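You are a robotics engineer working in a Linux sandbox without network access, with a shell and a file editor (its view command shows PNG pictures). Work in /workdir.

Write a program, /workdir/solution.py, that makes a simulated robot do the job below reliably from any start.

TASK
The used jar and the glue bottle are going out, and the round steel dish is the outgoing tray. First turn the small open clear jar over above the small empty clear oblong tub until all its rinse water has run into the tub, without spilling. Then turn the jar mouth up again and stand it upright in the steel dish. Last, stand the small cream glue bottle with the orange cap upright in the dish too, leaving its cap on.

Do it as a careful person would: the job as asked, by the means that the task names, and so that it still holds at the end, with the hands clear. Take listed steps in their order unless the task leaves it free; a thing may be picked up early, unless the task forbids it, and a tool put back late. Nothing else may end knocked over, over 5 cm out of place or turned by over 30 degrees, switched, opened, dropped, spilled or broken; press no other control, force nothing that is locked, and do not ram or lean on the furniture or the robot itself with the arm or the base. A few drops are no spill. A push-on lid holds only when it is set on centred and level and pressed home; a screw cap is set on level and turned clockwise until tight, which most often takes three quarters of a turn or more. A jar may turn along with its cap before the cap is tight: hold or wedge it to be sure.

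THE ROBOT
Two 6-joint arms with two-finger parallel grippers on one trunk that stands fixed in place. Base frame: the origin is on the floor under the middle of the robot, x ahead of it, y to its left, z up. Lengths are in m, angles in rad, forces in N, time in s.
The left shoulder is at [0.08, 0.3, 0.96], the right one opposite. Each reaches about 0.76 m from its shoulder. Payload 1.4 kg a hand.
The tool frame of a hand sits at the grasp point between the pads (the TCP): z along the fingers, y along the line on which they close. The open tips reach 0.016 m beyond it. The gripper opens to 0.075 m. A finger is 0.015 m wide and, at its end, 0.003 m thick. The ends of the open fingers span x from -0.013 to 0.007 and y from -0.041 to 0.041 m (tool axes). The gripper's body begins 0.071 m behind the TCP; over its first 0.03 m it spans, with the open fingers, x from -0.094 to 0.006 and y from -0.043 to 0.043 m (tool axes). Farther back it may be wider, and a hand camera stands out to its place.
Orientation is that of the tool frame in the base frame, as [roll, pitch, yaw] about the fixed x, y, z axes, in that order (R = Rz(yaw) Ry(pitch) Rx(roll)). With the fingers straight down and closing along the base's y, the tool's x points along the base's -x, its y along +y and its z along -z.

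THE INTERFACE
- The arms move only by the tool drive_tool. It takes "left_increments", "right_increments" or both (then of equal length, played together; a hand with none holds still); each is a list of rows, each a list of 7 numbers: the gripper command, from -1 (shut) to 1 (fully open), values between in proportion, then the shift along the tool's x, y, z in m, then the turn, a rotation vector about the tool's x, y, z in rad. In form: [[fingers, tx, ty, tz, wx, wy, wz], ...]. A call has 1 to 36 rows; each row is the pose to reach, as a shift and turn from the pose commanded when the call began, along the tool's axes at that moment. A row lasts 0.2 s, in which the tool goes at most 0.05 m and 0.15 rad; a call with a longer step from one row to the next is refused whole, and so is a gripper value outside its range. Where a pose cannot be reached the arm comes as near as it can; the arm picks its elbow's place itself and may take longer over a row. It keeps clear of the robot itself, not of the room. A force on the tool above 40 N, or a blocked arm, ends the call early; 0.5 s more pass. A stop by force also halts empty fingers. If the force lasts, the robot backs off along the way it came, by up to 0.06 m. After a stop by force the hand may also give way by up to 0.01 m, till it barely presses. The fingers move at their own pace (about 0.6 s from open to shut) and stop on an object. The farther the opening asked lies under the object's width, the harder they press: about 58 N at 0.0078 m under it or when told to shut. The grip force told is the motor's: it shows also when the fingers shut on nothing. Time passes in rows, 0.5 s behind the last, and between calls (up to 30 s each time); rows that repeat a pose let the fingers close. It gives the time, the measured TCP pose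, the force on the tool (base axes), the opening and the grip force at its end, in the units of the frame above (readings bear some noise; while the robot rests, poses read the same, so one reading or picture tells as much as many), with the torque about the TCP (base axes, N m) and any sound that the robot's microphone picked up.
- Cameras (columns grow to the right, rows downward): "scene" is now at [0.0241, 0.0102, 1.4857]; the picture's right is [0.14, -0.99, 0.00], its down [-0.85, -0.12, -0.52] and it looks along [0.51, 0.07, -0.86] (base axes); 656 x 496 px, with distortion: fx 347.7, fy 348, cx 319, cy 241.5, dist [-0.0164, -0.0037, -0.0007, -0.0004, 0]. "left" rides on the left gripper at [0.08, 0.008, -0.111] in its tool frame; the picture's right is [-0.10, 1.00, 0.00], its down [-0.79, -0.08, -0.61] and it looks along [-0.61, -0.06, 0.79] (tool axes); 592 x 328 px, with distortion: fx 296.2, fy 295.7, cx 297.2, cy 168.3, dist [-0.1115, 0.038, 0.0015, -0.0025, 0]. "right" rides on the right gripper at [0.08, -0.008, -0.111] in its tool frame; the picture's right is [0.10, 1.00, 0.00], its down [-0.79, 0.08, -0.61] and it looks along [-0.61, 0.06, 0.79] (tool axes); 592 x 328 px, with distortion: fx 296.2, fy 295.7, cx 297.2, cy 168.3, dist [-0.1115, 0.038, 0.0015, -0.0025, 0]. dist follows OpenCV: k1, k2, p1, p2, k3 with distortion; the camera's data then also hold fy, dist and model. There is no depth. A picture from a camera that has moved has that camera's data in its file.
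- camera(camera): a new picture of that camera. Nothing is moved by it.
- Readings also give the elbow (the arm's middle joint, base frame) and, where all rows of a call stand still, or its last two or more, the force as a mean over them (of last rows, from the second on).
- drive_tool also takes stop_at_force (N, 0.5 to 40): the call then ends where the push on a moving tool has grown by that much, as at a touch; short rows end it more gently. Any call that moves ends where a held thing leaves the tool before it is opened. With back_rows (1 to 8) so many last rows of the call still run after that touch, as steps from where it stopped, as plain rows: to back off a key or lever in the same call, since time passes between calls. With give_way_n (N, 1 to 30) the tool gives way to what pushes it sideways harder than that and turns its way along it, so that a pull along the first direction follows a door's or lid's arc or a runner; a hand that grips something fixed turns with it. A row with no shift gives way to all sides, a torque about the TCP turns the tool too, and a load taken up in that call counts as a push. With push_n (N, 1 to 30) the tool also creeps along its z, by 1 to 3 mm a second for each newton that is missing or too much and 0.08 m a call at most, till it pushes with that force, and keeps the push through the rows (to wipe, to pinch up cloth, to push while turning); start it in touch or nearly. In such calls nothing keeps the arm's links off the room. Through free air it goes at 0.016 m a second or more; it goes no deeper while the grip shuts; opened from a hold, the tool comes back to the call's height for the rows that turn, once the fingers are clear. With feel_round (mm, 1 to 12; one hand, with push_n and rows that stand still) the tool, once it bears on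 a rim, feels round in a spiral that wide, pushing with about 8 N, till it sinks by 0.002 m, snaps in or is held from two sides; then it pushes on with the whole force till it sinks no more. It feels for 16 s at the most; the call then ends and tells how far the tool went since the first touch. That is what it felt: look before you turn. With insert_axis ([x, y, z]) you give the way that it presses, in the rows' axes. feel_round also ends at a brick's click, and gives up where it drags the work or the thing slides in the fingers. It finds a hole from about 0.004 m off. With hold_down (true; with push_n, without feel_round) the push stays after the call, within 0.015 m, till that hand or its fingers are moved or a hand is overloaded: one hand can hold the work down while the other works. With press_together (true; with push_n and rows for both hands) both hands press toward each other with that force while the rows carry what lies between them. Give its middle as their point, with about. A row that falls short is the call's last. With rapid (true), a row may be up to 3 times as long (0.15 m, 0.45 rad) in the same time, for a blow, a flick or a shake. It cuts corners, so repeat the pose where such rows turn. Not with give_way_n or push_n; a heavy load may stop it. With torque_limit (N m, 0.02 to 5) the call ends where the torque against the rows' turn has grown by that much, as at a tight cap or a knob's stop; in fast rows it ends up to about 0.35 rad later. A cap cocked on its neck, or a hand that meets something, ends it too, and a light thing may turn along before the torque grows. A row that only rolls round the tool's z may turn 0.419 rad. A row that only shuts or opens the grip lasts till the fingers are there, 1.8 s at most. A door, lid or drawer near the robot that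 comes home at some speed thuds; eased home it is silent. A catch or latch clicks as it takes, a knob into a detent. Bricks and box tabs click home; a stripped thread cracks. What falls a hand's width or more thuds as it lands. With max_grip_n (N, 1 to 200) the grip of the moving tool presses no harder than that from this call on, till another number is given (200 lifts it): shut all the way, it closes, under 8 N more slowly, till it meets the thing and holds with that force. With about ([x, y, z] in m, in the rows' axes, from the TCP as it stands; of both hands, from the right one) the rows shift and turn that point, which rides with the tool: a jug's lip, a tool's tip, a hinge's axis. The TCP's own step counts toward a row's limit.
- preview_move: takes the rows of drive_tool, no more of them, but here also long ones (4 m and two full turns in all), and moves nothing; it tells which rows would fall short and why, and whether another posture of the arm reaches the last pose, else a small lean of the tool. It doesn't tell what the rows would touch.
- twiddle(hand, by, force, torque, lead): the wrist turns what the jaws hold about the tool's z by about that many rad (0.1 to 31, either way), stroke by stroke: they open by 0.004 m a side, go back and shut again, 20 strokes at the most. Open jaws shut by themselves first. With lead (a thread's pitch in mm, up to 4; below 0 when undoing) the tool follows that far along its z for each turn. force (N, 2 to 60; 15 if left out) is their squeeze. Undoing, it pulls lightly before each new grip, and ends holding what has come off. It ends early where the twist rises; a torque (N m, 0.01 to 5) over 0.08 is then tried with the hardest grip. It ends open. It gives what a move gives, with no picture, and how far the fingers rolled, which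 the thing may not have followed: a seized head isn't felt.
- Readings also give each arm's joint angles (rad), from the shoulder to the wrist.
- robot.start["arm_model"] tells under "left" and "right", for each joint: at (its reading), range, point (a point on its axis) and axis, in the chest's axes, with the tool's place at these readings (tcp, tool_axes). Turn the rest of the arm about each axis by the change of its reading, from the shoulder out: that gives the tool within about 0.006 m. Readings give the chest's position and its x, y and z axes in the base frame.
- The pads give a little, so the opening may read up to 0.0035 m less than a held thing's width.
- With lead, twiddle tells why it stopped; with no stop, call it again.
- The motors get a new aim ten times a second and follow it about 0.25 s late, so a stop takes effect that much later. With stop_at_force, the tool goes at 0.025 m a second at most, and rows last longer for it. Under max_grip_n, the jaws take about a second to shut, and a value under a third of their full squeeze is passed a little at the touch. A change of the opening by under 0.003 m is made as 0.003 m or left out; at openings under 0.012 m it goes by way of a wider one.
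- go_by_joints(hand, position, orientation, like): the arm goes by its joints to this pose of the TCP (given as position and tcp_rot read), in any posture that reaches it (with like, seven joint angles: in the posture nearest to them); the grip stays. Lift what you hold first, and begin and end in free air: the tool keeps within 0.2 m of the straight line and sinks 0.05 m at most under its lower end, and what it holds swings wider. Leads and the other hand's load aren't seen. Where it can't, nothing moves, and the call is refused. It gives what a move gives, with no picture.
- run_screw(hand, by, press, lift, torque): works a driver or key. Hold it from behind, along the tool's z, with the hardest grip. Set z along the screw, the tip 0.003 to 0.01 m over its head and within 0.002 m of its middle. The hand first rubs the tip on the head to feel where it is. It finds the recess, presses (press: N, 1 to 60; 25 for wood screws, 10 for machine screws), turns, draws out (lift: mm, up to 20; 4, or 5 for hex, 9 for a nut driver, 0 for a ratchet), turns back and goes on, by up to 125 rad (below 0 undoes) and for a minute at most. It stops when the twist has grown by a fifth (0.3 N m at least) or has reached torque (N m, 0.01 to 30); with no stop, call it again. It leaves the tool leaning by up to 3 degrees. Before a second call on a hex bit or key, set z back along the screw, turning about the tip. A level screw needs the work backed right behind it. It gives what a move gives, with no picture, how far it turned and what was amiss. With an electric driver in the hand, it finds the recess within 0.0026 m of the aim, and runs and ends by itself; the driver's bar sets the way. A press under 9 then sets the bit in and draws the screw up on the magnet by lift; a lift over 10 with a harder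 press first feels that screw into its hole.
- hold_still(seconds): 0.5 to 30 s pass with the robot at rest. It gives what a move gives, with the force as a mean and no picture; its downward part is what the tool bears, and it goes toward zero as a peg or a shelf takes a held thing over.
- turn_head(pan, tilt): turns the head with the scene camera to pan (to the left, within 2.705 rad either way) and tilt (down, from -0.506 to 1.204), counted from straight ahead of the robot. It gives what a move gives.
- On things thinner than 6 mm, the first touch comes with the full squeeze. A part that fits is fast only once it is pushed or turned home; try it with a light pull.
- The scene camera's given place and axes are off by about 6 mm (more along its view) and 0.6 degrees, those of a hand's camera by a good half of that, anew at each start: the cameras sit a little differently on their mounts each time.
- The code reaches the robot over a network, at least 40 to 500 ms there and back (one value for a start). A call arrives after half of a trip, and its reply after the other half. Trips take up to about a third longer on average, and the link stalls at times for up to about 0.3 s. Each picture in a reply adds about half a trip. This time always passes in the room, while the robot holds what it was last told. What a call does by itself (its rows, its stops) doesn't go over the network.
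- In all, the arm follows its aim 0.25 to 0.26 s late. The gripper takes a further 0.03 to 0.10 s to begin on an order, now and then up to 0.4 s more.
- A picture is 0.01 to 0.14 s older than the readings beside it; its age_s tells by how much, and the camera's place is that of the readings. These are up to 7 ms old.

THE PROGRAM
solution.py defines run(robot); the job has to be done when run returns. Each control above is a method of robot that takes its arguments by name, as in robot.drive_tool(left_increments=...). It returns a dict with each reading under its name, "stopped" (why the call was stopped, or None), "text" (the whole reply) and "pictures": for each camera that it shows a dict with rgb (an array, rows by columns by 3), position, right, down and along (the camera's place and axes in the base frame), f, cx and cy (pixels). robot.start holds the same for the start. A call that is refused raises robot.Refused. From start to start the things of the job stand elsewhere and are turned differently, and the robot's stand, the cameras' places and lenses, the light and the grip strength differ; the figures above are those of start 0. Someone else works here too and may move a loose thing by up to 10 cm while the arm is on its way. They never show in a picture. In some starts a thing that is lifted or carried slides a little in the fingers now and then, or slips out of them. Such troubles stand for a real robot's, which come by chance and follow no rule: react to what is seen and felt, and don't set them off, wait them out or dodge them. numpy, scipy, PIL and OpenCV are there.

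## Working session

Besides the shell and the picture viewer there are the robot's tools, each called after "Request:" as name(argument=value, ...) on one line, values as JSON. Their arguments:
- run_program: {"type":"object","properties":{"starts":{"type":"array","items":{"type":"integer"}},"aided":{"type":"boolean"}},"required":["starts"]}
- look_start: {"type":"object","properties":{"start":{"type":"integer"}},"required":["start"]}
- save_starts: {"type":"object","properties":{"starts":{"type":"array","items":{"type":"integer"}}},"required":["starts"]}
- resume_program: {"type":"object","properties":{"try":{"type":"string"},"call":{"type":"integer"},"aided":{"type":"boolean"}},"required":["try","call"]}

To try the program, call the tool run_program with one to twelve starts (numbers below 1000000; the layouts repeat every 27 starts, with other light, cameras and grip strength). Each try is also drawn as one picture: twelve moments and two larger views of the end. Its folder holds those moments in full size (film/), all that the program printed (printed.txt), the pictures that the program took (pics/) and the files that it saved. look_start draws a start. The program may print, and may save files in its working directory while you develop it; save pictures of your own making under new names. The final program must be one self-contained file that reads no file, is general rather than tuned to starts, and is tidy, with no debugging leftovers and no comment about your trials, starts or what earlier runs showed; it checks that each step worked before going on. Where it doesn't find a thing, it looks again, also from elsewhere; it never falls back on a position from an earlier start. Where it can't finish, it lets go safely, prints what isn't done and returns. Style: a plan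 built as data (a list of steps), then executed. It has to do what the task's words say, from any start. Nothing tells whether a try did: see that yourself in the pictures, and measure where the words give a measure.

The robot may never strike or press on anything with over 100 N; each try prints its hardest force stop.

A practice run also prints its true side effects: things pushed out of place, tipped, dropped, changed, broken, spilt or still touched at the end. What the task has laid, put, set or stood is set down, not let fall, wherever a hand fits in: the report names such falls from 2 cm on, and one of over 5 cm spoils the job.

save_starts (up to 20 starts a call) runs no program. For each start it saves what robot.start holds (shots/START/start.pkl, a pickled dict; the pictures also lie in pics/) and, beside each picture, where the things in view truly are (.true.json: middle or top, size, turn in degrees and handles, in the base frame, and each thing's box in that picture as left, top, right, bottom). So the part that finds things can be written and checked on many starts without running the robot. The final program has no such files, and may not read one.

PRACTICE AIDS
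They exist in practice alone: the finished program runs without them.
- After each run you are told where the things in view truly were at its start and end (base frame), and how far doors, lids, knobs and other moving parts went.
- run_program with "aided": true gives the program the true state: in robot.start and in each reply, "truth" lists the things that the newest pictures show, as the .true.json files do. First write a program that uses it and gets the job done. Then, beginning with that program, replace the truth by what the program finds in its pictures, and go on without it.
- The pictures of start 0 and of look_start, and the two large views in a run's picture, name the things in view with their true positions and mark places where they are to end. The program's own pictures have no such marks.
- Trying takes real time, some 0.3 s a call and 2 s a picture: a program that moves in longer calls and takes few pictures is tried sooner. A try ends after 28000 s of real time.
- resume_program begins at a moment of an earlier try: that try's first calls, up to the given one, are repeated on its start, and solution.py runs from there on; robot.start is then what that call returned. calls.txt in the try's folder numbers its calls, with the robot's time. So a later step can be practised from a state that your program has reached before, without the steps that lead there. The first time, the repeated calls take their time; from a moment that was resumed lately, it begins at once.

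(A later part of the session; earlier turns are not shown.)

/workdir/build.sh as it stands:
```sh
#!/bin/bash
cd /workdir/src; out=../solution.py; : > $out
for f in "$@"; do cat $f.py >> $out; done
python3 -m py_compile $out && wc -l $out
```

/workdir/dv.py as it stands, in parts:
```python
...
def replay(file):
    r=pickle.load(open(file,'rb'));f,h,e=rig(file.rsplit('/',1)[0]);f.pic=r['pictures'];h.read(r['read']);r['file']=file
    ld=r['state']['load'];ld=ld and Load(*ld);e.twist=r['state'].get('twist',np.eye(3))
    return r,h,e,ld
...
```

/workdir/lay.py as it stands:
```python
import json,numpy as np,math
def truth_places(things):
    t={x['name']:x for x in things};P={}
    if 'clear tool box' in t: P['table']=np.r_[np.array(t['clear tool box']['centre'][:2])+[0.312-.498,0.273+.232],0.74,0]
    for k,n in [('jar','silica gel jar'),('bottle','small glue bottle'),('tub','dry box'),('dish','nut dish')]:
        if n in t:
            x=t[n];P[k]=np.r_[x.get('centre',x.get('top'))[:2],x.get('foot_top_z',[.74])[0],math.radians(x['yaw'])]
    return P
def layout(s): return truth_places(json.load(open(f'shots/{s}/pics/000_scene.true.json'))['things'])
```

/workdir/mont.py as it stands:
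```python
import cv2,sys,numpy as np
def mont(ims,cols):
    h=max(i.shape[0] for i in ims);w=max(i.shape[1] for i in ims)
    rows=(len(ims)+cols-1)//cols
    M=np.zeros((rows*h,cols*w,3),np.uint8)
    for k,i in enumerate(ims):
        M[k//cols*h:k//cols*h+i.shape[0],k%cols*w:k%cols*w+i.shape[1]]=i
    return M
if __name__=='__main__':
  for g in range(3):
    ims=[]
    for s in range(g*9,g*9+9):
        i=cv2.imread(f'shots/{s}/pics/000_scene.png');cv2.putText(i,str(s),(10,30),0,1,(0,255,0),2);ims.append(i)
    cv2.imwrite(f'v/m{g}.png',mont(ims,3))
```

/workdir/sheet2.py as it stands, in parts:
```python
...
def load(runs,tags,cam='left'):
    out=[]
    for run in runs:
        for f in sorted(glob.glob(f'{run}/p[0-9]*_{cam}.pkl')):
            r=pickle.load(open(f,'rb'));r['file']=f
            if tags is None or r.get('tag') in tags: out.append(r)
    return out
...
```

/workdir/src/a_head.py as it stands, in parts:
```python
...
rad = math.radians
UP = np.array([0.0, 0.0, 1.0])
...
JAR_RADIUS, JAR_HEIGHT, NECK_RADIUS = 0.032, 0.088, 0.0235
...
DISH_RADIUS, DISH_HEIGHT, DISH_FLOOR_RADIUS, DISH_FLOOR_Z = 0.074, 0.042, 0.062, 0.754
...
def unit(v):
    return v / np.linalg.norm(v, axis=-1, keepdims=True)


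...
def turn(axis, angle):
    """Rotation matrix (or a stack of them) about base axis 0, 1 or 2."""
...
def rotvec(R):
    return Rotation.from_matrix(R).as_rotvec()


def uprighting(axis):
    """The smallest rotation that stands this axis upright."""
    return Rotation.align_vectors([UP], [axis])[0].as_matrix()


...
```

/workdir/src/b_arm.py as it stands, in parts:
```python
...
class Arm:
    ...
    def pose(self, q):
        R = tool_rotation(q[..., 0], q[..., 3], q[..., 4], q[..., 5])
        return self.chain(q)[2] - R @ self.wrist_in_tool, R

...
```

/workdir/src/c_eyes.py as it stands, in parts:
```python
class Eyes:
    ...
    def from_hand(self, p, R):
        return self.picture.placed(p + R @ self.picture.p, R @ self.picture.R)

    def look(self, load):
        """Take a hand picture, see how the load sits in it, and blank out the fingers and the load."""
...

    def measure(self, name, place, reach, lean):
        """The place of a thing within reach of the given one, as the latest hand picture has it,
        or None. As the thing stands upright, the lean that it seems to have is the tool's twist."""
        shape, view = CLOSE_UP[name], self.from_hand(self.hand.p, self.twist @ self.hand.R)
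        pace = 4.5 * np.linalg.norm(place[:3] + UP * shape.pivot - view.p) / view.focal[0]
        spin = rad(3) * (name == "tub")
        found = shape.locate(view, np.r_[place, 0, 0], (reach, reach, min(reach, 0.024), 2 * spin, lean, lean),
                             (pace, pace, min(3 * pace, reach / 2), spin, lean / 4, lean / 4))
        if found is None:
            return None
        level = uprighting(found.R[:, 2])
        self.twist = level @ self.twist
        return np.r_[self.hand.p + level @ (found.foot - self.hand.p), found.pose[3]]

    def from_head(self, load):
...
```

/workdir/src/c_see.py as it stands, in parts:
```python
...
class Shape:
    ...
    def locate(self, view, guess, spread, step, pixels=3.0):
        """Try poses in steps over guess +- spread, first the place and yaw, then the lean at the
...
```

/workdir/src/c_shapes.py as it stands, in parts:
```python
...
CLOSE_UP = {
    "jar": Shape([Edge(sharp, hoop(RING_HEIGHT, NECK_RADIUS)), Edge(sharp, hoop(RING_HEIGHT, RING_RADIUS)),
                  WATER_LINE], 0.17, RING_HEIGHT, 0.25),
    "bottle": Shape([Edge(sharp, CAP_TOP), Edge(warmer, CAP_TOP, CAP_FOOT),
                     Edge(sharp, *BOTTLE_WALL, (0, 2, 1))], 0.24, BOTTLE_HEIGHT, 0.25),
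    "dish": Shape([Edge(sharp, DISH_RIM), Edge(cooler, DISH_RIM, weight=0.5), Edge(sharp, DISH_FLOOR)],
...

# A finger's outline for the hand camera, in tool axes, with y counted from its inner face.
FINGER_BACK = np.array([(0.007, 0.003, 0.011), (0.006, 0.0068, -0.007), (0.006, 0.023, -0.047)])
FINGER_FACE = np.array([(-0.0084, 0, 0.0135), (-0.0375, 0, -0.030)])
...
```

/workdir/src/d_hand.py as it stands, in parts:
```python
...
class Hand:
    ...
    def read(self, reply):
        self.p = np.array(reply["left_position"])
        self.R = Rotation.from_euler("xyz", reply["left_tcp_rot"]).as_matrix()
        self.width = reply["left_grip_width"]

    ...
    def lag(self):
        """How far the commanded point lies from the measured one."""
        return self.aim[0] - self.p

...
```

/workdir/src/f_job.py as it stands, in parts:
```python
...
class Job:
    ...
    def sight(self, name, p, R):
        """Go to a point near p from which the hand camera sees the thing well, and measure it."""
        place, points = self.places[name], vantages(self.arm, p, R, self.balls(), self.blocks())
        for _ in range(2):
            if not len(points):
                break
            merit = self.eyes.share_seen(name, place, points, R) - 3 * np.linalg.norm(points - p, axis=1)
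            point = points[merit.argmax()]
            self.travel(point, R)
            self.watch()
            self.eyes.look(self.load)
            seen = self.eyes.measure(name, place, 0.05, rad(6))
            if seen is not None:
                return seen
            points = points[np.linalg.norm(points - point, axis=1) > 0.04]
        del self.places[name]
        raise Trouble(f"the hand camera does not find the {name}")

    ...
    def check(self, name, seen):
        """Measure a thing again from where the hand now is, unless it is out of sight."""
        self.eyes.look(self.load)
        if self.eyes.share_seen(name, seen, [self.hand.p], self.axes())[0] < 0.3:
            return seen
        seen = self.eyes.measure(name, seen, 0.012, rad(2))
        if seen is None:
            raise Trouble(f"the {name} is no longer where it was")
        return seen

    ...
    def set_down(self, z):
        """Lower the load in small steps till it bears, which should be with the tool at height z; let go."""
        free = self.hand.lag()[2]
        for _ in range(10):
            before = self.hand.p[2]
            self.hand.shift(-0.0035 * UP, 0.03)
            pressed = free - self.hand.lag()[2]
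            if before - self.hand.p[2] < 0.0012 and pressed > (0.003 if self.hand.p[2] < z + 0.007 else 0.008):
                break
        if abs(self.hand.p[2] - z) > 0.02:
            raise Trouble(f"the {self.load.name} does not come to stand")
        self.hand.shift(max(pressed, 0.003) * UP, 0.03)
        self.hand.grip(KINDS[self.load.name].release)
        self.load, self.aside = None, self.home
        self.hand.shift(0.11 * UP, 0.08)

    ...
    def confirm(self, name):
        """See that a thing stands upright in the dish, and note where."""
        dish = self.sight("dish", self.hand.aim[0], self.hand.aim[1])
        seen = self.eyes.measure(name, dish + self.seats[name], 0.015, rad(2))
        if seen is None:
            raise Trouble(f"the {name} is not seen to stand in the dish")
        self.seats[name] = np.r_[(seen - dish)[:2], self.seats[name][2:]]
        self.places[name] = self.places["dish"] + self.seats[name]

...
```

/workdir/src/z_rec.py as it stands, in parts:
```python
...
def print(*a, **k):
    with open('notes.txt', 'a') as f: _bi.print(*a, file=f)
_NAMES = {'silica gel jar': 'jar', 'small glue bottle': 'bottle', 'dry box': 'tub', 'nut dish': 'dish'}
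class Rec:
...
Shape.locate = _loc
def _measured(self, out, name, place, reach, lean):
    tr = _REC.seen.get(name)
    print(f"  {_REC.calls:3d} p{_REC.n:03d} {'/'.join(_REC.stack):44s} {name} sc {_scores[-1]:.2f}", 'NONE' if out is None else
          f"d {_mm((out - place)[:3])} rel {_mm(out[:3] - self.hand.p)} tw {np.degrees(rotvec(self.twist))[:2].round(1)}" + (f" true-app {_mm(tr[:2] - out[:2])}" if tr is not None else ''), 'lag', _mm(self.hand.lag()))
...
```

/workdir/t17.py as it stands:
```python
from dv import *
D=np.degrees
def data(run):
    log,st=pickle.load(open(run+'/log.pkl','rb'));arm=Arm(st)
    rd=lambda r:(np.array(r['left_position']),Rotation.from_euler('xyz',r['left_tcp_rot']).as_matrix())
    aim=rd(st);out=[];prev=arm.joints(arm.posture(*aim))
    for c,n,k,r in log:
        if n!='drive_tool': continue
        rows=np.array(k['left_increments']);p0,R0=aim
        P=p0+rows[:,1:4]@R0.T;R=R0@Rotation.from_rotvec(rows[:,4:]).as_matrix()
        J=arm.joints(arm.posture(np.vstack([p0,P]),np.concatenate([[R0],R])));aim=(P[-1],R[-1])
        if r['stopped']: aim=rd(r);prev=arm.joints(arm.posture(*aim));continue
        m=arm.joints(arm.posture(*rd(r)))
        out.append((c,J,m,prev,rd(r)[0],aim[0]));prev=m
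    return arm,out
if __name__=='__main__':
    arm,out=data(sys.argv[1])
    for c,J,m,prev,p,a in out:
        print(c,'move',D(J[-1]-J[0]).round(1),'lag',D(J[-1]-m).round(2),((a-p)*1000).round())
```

```bash
cd /workdir && cat > sd.py <<'E'
"""true state of the things around each release"""
import sys,pickle,glob,numpy as np
from t17 import data
np.set_printoptions(precision=1,suppress=True,linewidth=220)
N={'silica gel jar':'jar','small glue bottle':'bottle'}
for run in sum([sorted(glob.glob('runs/'+g)) for g in sys.argv[1].split(',')],[]):
    log,st=pickle.load(open(run+'/log.pkl','rb'));lag={c:(a-p)*1000 for c,J,m,prev,p,a in data(run)[1]}
    for i,(c,n,k,r) in enumerate(log):
        if n=='drive_tool' and k['left_increments'][0][0]>0 and i and log[i-1][3]['left_grip_width']<.07 and log[i-1][3]['left_grasp_force']>10:
            name='jar' if log[i-1][3]['left_grip_width']>.045 else 'bottle';o=[]
            for c2,n2,k2,r2 in log[i-9:i+2]:
                t=[x for x in r2.get('truth',[]) if N.get(x['name'])==name]
                if t and c2 in lag: o.append(f"{'|' if c2==c else ''}{(t[0]['centre'][2]-(.798 if name=='jar' else .809))*1000:.0f}/{t[0]['tilt']}/{lag[c2][2]:.0f}")
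            print(run[5:],name,c,' '.join(o))
E
python3 sd.py '013*,014*'; sed -n '/stand:jar\/sight/,/release/p' runs/014_start14/notes.txt | cut -c1-170
```

```text
013_start2 jar 58 58/3/-6 50/3/-4 14/4/-5 12/4/-6 8/4/-6 6/4/-7 1/4/-6 1/4/-9 1/4/-7 |0/0/-7 0/0/10
013_start2 bottle 98 53/5/-5 48/5/-5 14/5/-5 11/5/-3 9/5/-5 5/5/-5 2/5/-5 1/5/-7 1/5/-4 |0/2/-4 0/0/9
014_start0 jar 46 51/1/-6 13/1/-4 11/1/-7 8/1/-6 2/1/-4 0/1/-6 0/1/-9 0/1/-13 0/1/-4 |0/0/-4 0/0/11
014_start0 bottle 88 20/6/-3 16/6/-2 14/4/-0 11/4/-2 9/4/-3 5/4/-2 1/4/-2 1/4/-5 1/4/-0 |0/1/2 0/0/13
014_start10 jar 47 53/3/-4 47/3/-3 13/3/-3 10/2/-4 7/3/-4 3/3/-4 1/3/-5 1/3/-8 1/3/-3 |0/0/-3 0/0/8
014_start10 bottle 85 50/1/-1 16/1/-3 12/1/-4 8/1/-3 4/1/-2 1/1/-2 0/1/-5 0/1/-9 0/1/-4 |0/0/-4 0/0/9
014_start14 jar 70 27/1/-6 13/2/-3 7/1/2 4/1/9 7/1/12 8/1/9 8/0/5 8/0/1 8/1/12 |0/0/10 0/0/11
014_start14 bottle 112 21/1/-5 14/2/-2 12/1/-3 10/1/-4 7/1/-4 3/1/-4 0/1/-5 0/1/-8 0/1/-1 |0/0/-1 0/0/9
014_start16 jar 55 97/3/8 61/2/-4 47/2/-3 11/3/-2 8/3/-2 5/3/-2 1/3/-2 1/3/-6 1/3/-2 |0/0/-2 0/0/11
014_start16 bottle 98 19/4/-4 15/4/-4 11/4/-3 9/4/-4 5/4/-4 1/4/-4 1/4/-6 1/3/-10 1/3/-1 |0/1/-2 0/0/5
014_start6 jar 52 61/2/-4 47/2/-4 13/2/-4 10/2/-4 6/2/-3 2/2/-3 1/2/-6 1/2/-9 1/3/-3 |0/0/-3 0/0/11
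014_start6 bottle 95 105/3/-2 50/5/-3 13/4/-4 11/4/-5 8/4/-5 4/4/-5 1/4/-5 1/4/-8 1/4/-4 |0/1/-3 0/0/3
014_start7 jar 48 12/6/-1 12/5/-0 10/5/-2 6/6/-1 4/5/-3 2/5/-4 2/5/-8 2/5/-11 2/5/-1 |0/0/-1 0/0/8
014_start7 bottle 94 12/3/-0 14/6/-1 14/6/-3 11/6/-4 8/6/-5 5/6/-5 1/6/-4 1/6/-8 1/6/-1 |0/0/-1 0/0/9
   51 p020 stand:jar/sight:dish                         dish sc 0.47 d [ -3 -16   9] rel [  38  -28 -133] tw [ 0.1 -0.8] true-app [ 4 15] lag [1 0 4]
   54 p021    load sc 0.26 grip [-3 -1 34] pitch 118 side 1 wet False 0.02 w 0.0608
   54 p021 stand:jar/come_down:dish                     dish sc 0.41 d [ 5  4 -3] rel [ -14   -8 -155] tw [ 0.7 -0.8] true-app [-1 11] lag [ 2  1 -3]
   58 p022    load sc 0.23 grip [-4  0 40] pitch 116 side 0 wet False 0.06 w 0.0608
   58 p022 stand:jar/come_down:dish                     dish sc 0.31 d [-2  2  1] rel [-23 -11 -93] tw [ 1.7 -1.3] true-app [ 1 10] lag [2 1 4]
   61 p023    load sc 0.21 grip [-4  0 41] pitch 116 side 0 wet False 0.01 w 0.0608
   61 p023 stand:jar/come_down:dish                     dish sc 0.33 d [ 0  2 -5] rel [-19 -10 -71] tw [ 2.7 -0.3] true-app [1 8] lag [ 0  2 -3]
   65 p024    load sc 0.22 grip [-4  0 40] pitch 116 side 0 wet False 0.03 w 0.0608
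   65 p024 stand:jar/come_down:dish                     dish sc 0.33 d [-1 -2  3] rel [-22 -14 -63] tw [2.3 0.7] true-app [ 2 10] lag [ 4 -2 12]
  release at 10 lag [ 4 -2 12]
```

```bash
cd /workdir && cat > t18.py <<'E'
"""true twist at the dish from the truth of load and dish, against what the dish's lean says"""
from dv import *
from multiprocessing import Pool
D=np.degrees
def one(f):
    r=pickle.load(open(f,'rb'))
    if 'dish' not in r['tag'] or not r['state']['load'] or 'confirm' in r['tag']: return None
    r,h,e,ld=replay(f);e.look(ld)
    T={t['name']:t for t in r['truth']}
    t=T.get({'jar':'silica gel jar','bottle':'small glue bottle'}[ld.name])
    if not t or 'nut dish' not in T: return None
    c=ld.foot+ld.axis*(.044 if ld.name=='jar' else .055);dish=np.r_[T['nut dish']['top'][:2],.74]
    vt=dish+UP*DISH_HEIGHT-t['centre']
    v=e.from_hand(h.p,h.R);g=np.r_[h.p+h.R@c+vt-UP*DISH_HEIGHT,0,0,0];sh=CLOSE_UP['dish']
    a=sh.locate(v,g,(.018,.018,.012,0,rad(6),rad(6)),(.003,.003,.006,0,rad(1.5),rad(1.5)))
    if a is None: return None
    vm=a.pose[:3]+UP*DISH_HEIGHT-h.p-h.R@c
    tw=D(rotvec(Rotation.align_vectors([vt],[vm])[0].as_matrix()))
    est=D(rotvec(uprighting(a.R[:,2])))
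    return f[5:21],r['tag'].split('/')[1][:5],ld.name,tw[:2],est[:2],D(rotvec(r['state']['twist']))[:2],np.linalg.norm(vt),np.linalg.norm(vm)-np.linalg.norm(vt),a.score,t['tilt'],h.R
if __name__=='__main__':
    fs=sum([sorted(glob.glob('runs/'+g+'/p*_left.pkl')) for g in sys.argv[1].split(',')],[])
    np.set_printoptions(precision=1)
    out=[o for o in Pool(2).map(one,fs) if o and o[6]>.07]
    for o in out:
        if o[1]=='sight': print(*o[:3],'true',o[3],'est',o[4],'err in tool',o[10].T@np.r_[o[4]-o[3],0],f'L {o[6]:.2f} dL {o[7]*1000:.0f} sc {o[8]:.2f} tilt {o[9]}')
    for k in ('sight','come_'):
        A=np.array([np.r_[o[3],o[4]-o[3]] for o in out if o[1]==k]);print(k,len(A),'mean',A.mean(0),'sd',A.std(0))
E
export OMP_NUM_THREADS=1 OPENBLAS_NUM_THREADS=1; python3 t18.py '013*,014*'
```

```text
013_start2/p014_ sight jar true [ 2.  -0.1] est [-2.1 -1.7] err in tool [-3.8 -0.2 -2.1] L 0.12 dL -2 sc 0.47 tilt 0
013_start2/p027_ sight bottle true [1.6 0.3] est [ 0.1 -0.6] err in tool [-1.8  0.  -0.1] L 0.15 dL -6 sc 0.44 tilt 2
014_start0/p014_ sight jar true [-1.1 -1.1] est [-2.7 -2.3] err in tool [1.4 1.2 0.8] L 0.12 dL -1 sc 0.46 tilt 2
014_start0/p027_ sight bottle true [-1.8 -1.3] est [-2.4 -0.6] err in tool [-0.5  0.8 -0.2] L 0.22 dL -4 sc 0.43 tilt 5
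014_start10/p014 sight jar true [-1.6  0.3] est [-2.5 -2.9] err in tool [ 2.9 -0.8  1.7] L 0.13 dL -1 sc 0.51 tilt 3
014_start10/p027 sight bottle true [-2.3  0.8] est [-3.  -0.1] err in tool [1.1 0.2 0.2] L 0.19 dL -4 sc 0.44 tilt 3
014_start14/p020 sight jar true [3.1 1.2] est [ 0.2 -0.8] err in tool [-3.1  0.2 -1.8] L 0.11 dL -3 sc 0.47 tilt 5
014_start14/p035 sight bottle true [2.9 1. ] est [ 2.5 -1.4] err in tool [-1.5  1.9 -0.3] L 0.16 dL -4 sc 0.44 tilt 3
014_start16/p017 sight jar true [-1.9  1.5] est [-1.9  1.9] err in tool [-0.2  0.2 -0.1] L 0.13 dL 2 sc 0.44 tilt 5
014_start16/p030 sight bottle true [-0.1  0.5] est [-1.4  1.7] err in tool [-0.4  1.6  0. ] L 0.15 dL -7 sc 0.38 tilt 4
014_start6/p016_ sight jar true [ 0.1 -0.1] est [ 0.7 -0.3] err in tool [-0.1 -0.7 -0.1] L 0.13 dL -2 sc 0.51 tilt 1
014_start6/p031_ sight bottle true [-0.2  0.4] est [ 0.8 -1.1] err in tool [ 0.9 -1.6  0.1] L 0.18 dL -5 sc 0.44 tilt 0
014_start7/p014_ sight jar true [1.1 2.7] est [-2.5 -0.4] err in tool [4.1 0.7 2.3] L 0.11 dL -2 sc 0.43 tilt 1
014_start7/p027_ sight bottle true [0.5 3.5] est [-0.1 -0.5] err in tool [ 3.7 -1.8  0.1] L 0.15 dL -1 sc 0.43 tilt 3
sight 14 mean [ 0.2  0.7 -1.2 -1.4] sd [1.7 1.2 1.4 1.5]
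come_ 23 mean [ 0.2  0.7 -1.5 -0.8] sd [2.3 1.7 3.7 2.5]
```

```bash
cd /workdir && cat > pr.py <<'E'
"""true place of the jar's lip over the tub, before and at the end of the pour; tub twist estimates"""
from dv import *
D=np.degrees
np.set_printoptions(precision=0)
ALL=[]
for run in sum([sorted(glob.glob('runs/'+g)) for g in sys.argv[1].split(',')],[]):
    log,st=pickle.load(open(run+'/log.pkl','rb'));o=run[5:].ljust(15);tub=None
    for i,(c,n,k,r) in enumerate(log):
        T={t['name']:t for t in r.get('truth',[])};tub=T.get('dry box',tub)
        if 'silica gel jar' in T and T['silica gel jar']['tilt']>125 and log[i-1][3]['truth'] and len(k.get('left_increments',[]))>25:
            for c2,n2,k2,r2 in log[i-1:i+1]:
                t=[x for x in r2['truth'] if x['name']=='silica gel jar']
                if not t: continue
                t=t[0];R=Rotation.from_euler('xyz',r2['left_tcp_rot']).as_matrix();ax=R@(.5,0,-.866)
                lip=t['centre']+.044*ax+NECK_RADIUS*unit(ax*ax[2]-UP)-np.r_[tub['centre'][:2],.801]
                o+=f" | tilt {t['tilt']:3d} ({D(np.arccos(ax[2])):3.0f}) lip xyz {str(lip*1000):17s} across {(lip@turn(2,rad(tub['yaw'])))[1]*1000:4.0f} kin {str((t['centre']-(r2['left_position']+R@(.003,0,0)+.01*ax))*1000):17s}"
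    print(o)
E
python3 pr.py '014*'
sed -e "s/'dish' not in r\['tag'\]/'pour' not in r['tag']/; s/'nut dish'\]\['top'\]/'dry box']['centre']/; s/'nut dish'/'dry box'/; s/DISH_HEIGHT/TUB_HEIGHT/g; s/CLOSE_UP\['dish'\]/CLOSE_UP['tub']/; s/,0,0,0\];sh/,rad(T['dry box']['yaw']),0,0];sh/; s/r\['tag'\].split('\/')\[1\]\[:5\]/(r['tag']+'\/come_').split('\/')[1][:5]/; s/if o\[1\]=='sight': //; s/if a is None/if a is None or t['tilt']<20/" t18.py > t19.py; python3 t19.py '013*,014*'
```

```text
014_start0      | tilt  65 ( 64) lip xyz [-6.  5. 96.]     across   -8 kin [-4.  5. -2.]     | tilt 142 (141) lip xyz [ -4. -13. 142.]  across    3 kin [-6.  3.  6.]    
014_start10     | tilt  41 ( 41) lip xyz [ -1.   9. 122.]  across    5 kin [-0. 10. -4.]     | tilt 138 (139) lip xyz [  8.   1. 180.]  across   -7 kin [-2.  4.  8.]    
014_start14     | tilt  46 ( 48) lip xyz [  5.   7. 105.]  across    6 kin [  3.   8. -13.]  | tilt 137 (141) lip xyz [ 28.   4. 122.]  across   28 kin [ 8.  2. -8.]    
014_start16     | tilt  47 ( 48) lip xyz [  3.  12. 105.]  across   -3 kin [-2. 11. -1.]     | tilt 139 (140) lip xyz [ 11.  -4. 183.]  across  -10 kin [-6.  5.  4.]    
014_start6      | tilt  64 ( 64) lip xyz [  6.   1. 130.]  across    3 kin [  6.   9. -10.]  | tilt 140 (143) lip xyz [ 14.  -7. 147.]  across   -2 kin [1. 3. 4.]       
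014_start7      | tilt  38 ( 41) lip xyz [ -2.   3. 120.]  across   -3 kin [ 3. 11. -8.]     | tilt 136 (139) lip xyz [ 17.  -8. 163.]  across   19 kin [ 9.  4. -9.]    
013_start2/p009_ sight jar true [-0.9  1.3] est [3.1 1.1] err in tool [-1.1 -3.2  2.1] L 0.12 dL 3 sc 0.28 tilt 39
013_start2/p011_ come_ jar true [2.3 2.5] est [ 0.2 -0.1] err in tool [ 3.1  1.2 -0.4] L 0.09 dL 2 sc 0.27 tilt 47
014_start0/p009_ sight jar true [-0.8 -0.7] est [ 1.3 -1.8] err in tool [ 0.4 -1.8  1.5] L 0.15 dL 2 sc 0.25 tilt 41
014_start0/p011_ come_ jar true [0.9 1.5] est [ 3.4 -3.5] err in tool [ 4.7 -0.1  3.1] L 0.11 dL -2 sc 0.23 tilt 65
014_start10/p009 sight jar true [0.5 1.3] est [ 3.4 -2.1] err in tool [ 2.2 -2.9  2.6] L 0.17 dL 3 sc 0.28 tilt 40
014_start10/p011 come_ jar true [-0.1  2.4] est [ 4.7 -0.6] err in tool [ 1.2 -4.2  3.6] L 0.12 dL 1 sc 0.25 tilt 41
014_start14/p015 sight jar true [1.  3.7] est [-0.8  0.5] err in tool [3.5 0.8 0.1] L 0.14 dL 3 sc 0.40 tilt 39
014_start14/p017 come_ jar true [-1.7  7.8] est [ 1.  -1.9] err in tool [ 7.7 -3.1  5.6] L 0.11 dL 3 sc 0.31 tilt 46
014_start16/p010 sight jar true [-1.5  1.7] est [-0.8  2.6] err in tool [-1.1 -0.3  0. ] L 0.17 dL 5 sc 0.46 tilt 39
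014_start16/p012 come_ jar true [-4.1  5.3] est [2.  2.6] err in tool [-0.1 -4.4  4.9] L 0.11 dL 5 sc 0.35 tilt 47
014_start16/p014 come_ jar true [-1.3  4. ] est [ 0.3 -1.4] err in tool [ 4.2 -1.8  3.3] L 0.11 dL -0 sc 0.32 tilt 47
014_start6/p011_ sight jar true [0.1 1.1] est [ 2.4 -0.4] err in tool [ 0.5 -2.2  1.7] L 0.16 dL 5 sc 0.45 tilt 39
014_start6/p013_ come_ jar true [1.5 1.5] est [ 0.1 -1.3] err in tool [3.1 0.6 0.4] L 0.14 dL 1 sc 0.32 tilt 64
014_start7/p009_ sight jar true [0.1 4.1] est [0.3 0.7] err in tool [ 3.1 -0.8  1.3] L 0.17 dL 8 sc 0.40 tilt 38
014_start7/p011_ come_ jar true [1.2 3. ] est [0.1 0.8] err in tool [2.4 0.4 0.2] L 0.11 dL 1 sc 0.31 tilt 38
sight 7 mean [-0.2  1.8  1.5 -1.7] sd [0.8 1.5 1.8 1.6]
come_ 8 mean [-0.2  3.5  1.6 -4.2] sd [2.  2.  2.8 2.4]
```

```bash
cd /workdir && python3 - <<'E'
s=open('src/c_eyes.py').read()
s=s.replace('''    def measure(self, name, place, reach, lean):
        """The place of a thing within reach of the given one, as the latest hand picture has it,
        or None. As the thing stands upright, the lean that it seems to have is the tool's twist."""
''','''    def measure(self, name, place, reach, lean, trust=0.0):
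        """The place of a thing within reach of the given one, as the latest hand picture has it, or None.
        The thing stands upright, so the lean that it seems to have is, as far as trusted, the tool's twist."""
''')
s=s.replace('''        pace = 4.5 * np.linalg.norm(place[:3] + UP * shape.pivot - view.p) / view.focal[0]
''','''        pivot = UP * shape.pivot
        pace = 4.5 * np.linalg.norm(place[:3] + pivot - view.p) / view.focal[0]
''')
s=s.replace('''        level = uprighting(found.R[:, 2])
        self.twist = level @ self.twist
        return np.r_[self.hand.p + level @ (found.foot - self.hand.p), found.pose[3]]
''','''        level = Rotation.from_rotvec(trust * rotvec(uprighting(found.R[:, 2]))).as_matrix()
        self.twist = level @ self.twist
        return np.r_[self.hand.p + level @ (found.pose[:3] + pivot - self.hand.p) - pivot, found.pose[3]]
''')
open('src/c_eyes.py','w').write(s)
s=open('src/c_shapes.py').read()
s=s.replace('''
# A finger's outline''','''LEAN_TRUST = {"jar": 1.0, "bottle": 1.0, "dish": 0.4, "tub": 0.4}     # flat things show their lean poorly

# A finger's outline''')
open('src/c_shapes.py','w').write(s)
s=open('src/f_job.py').read()
s=s.replace('self.eyes.measure(name, place, 0.05, rad(6))','self.eyes.measure(name, place, 0.05, rad(6), LEAN_TRUST[name])')
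s=s.replace('self.eyes.measure(name, seen, 0.012, rad(2))','self.eyes.measure(name, seen, 0.012, rad(4))')
s=s.replace('dish + self.seats[name], 0.015, rad(2))','dish + self.seats[name], 0.015, rad(4))')
s=s.replace('''        free = self.hand.lag()[2]
        for _ in range(10):''','''        free = min(self.hand.lag()[2], -0.002)
        for _ in range(16):''')
open('src/f_job.py','w').write(s)
s=open('src/z_rec.py').read()
s=s.replace('name, place, reach, lean):','name, place, reach, lean, trust=0):')
open('src/z_rec.py','w').write(s)
E
./build.sh a_head b_arm c_see c_shapes d_hand c_eyes e_plan f_job z_rec
cat > sm.py <<'E'
"""short summary of recorded runs"""
import sys,glob,re,numpy as np
for run in sum([sorted(glob.glob('runs/'+g)) for g in sys.argv[1].split(',')],[]):
    L=open(run+'/notes.txt').read().split('\n');sc={};grips=[]
    for l in L:
        m=re.search(r'p\d+ (\S+) +(\w+) sc ([-\d.]+)',l)
        if m: sc.setdefault(('c-' if 'confirm' in m[1] and m[2]!='dish' else '')+m[2],[]).append(float(m[3]))
        m=re.search(r'load sc ([-\d.]+) grip \[ *(-?\d+) +(-?\d+) +(-?\d+)\] pitch (\d+).* w ([\d.]+)',l)
        if m: k='L'+('j' if float(m[6])>.045 else 'b');sc.setdefault(k,[]).append(float(m[1]));grips.append(int(m[4]))
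    print('==',run[5:],' '.join(f'{k} {min(v):.2f}' for k,v in sc.items()),'|',' '.join(l.split('grasp ')[1] for l in L if l.startswith('  grasp ')),'| grips',*grips)
    for l in L:
        if re.search(r'\*|Trouble|NONE|Not done|cpu',l): print('   ',l.strip()[:150])
E
```

```text
1238 ../solution.py
```

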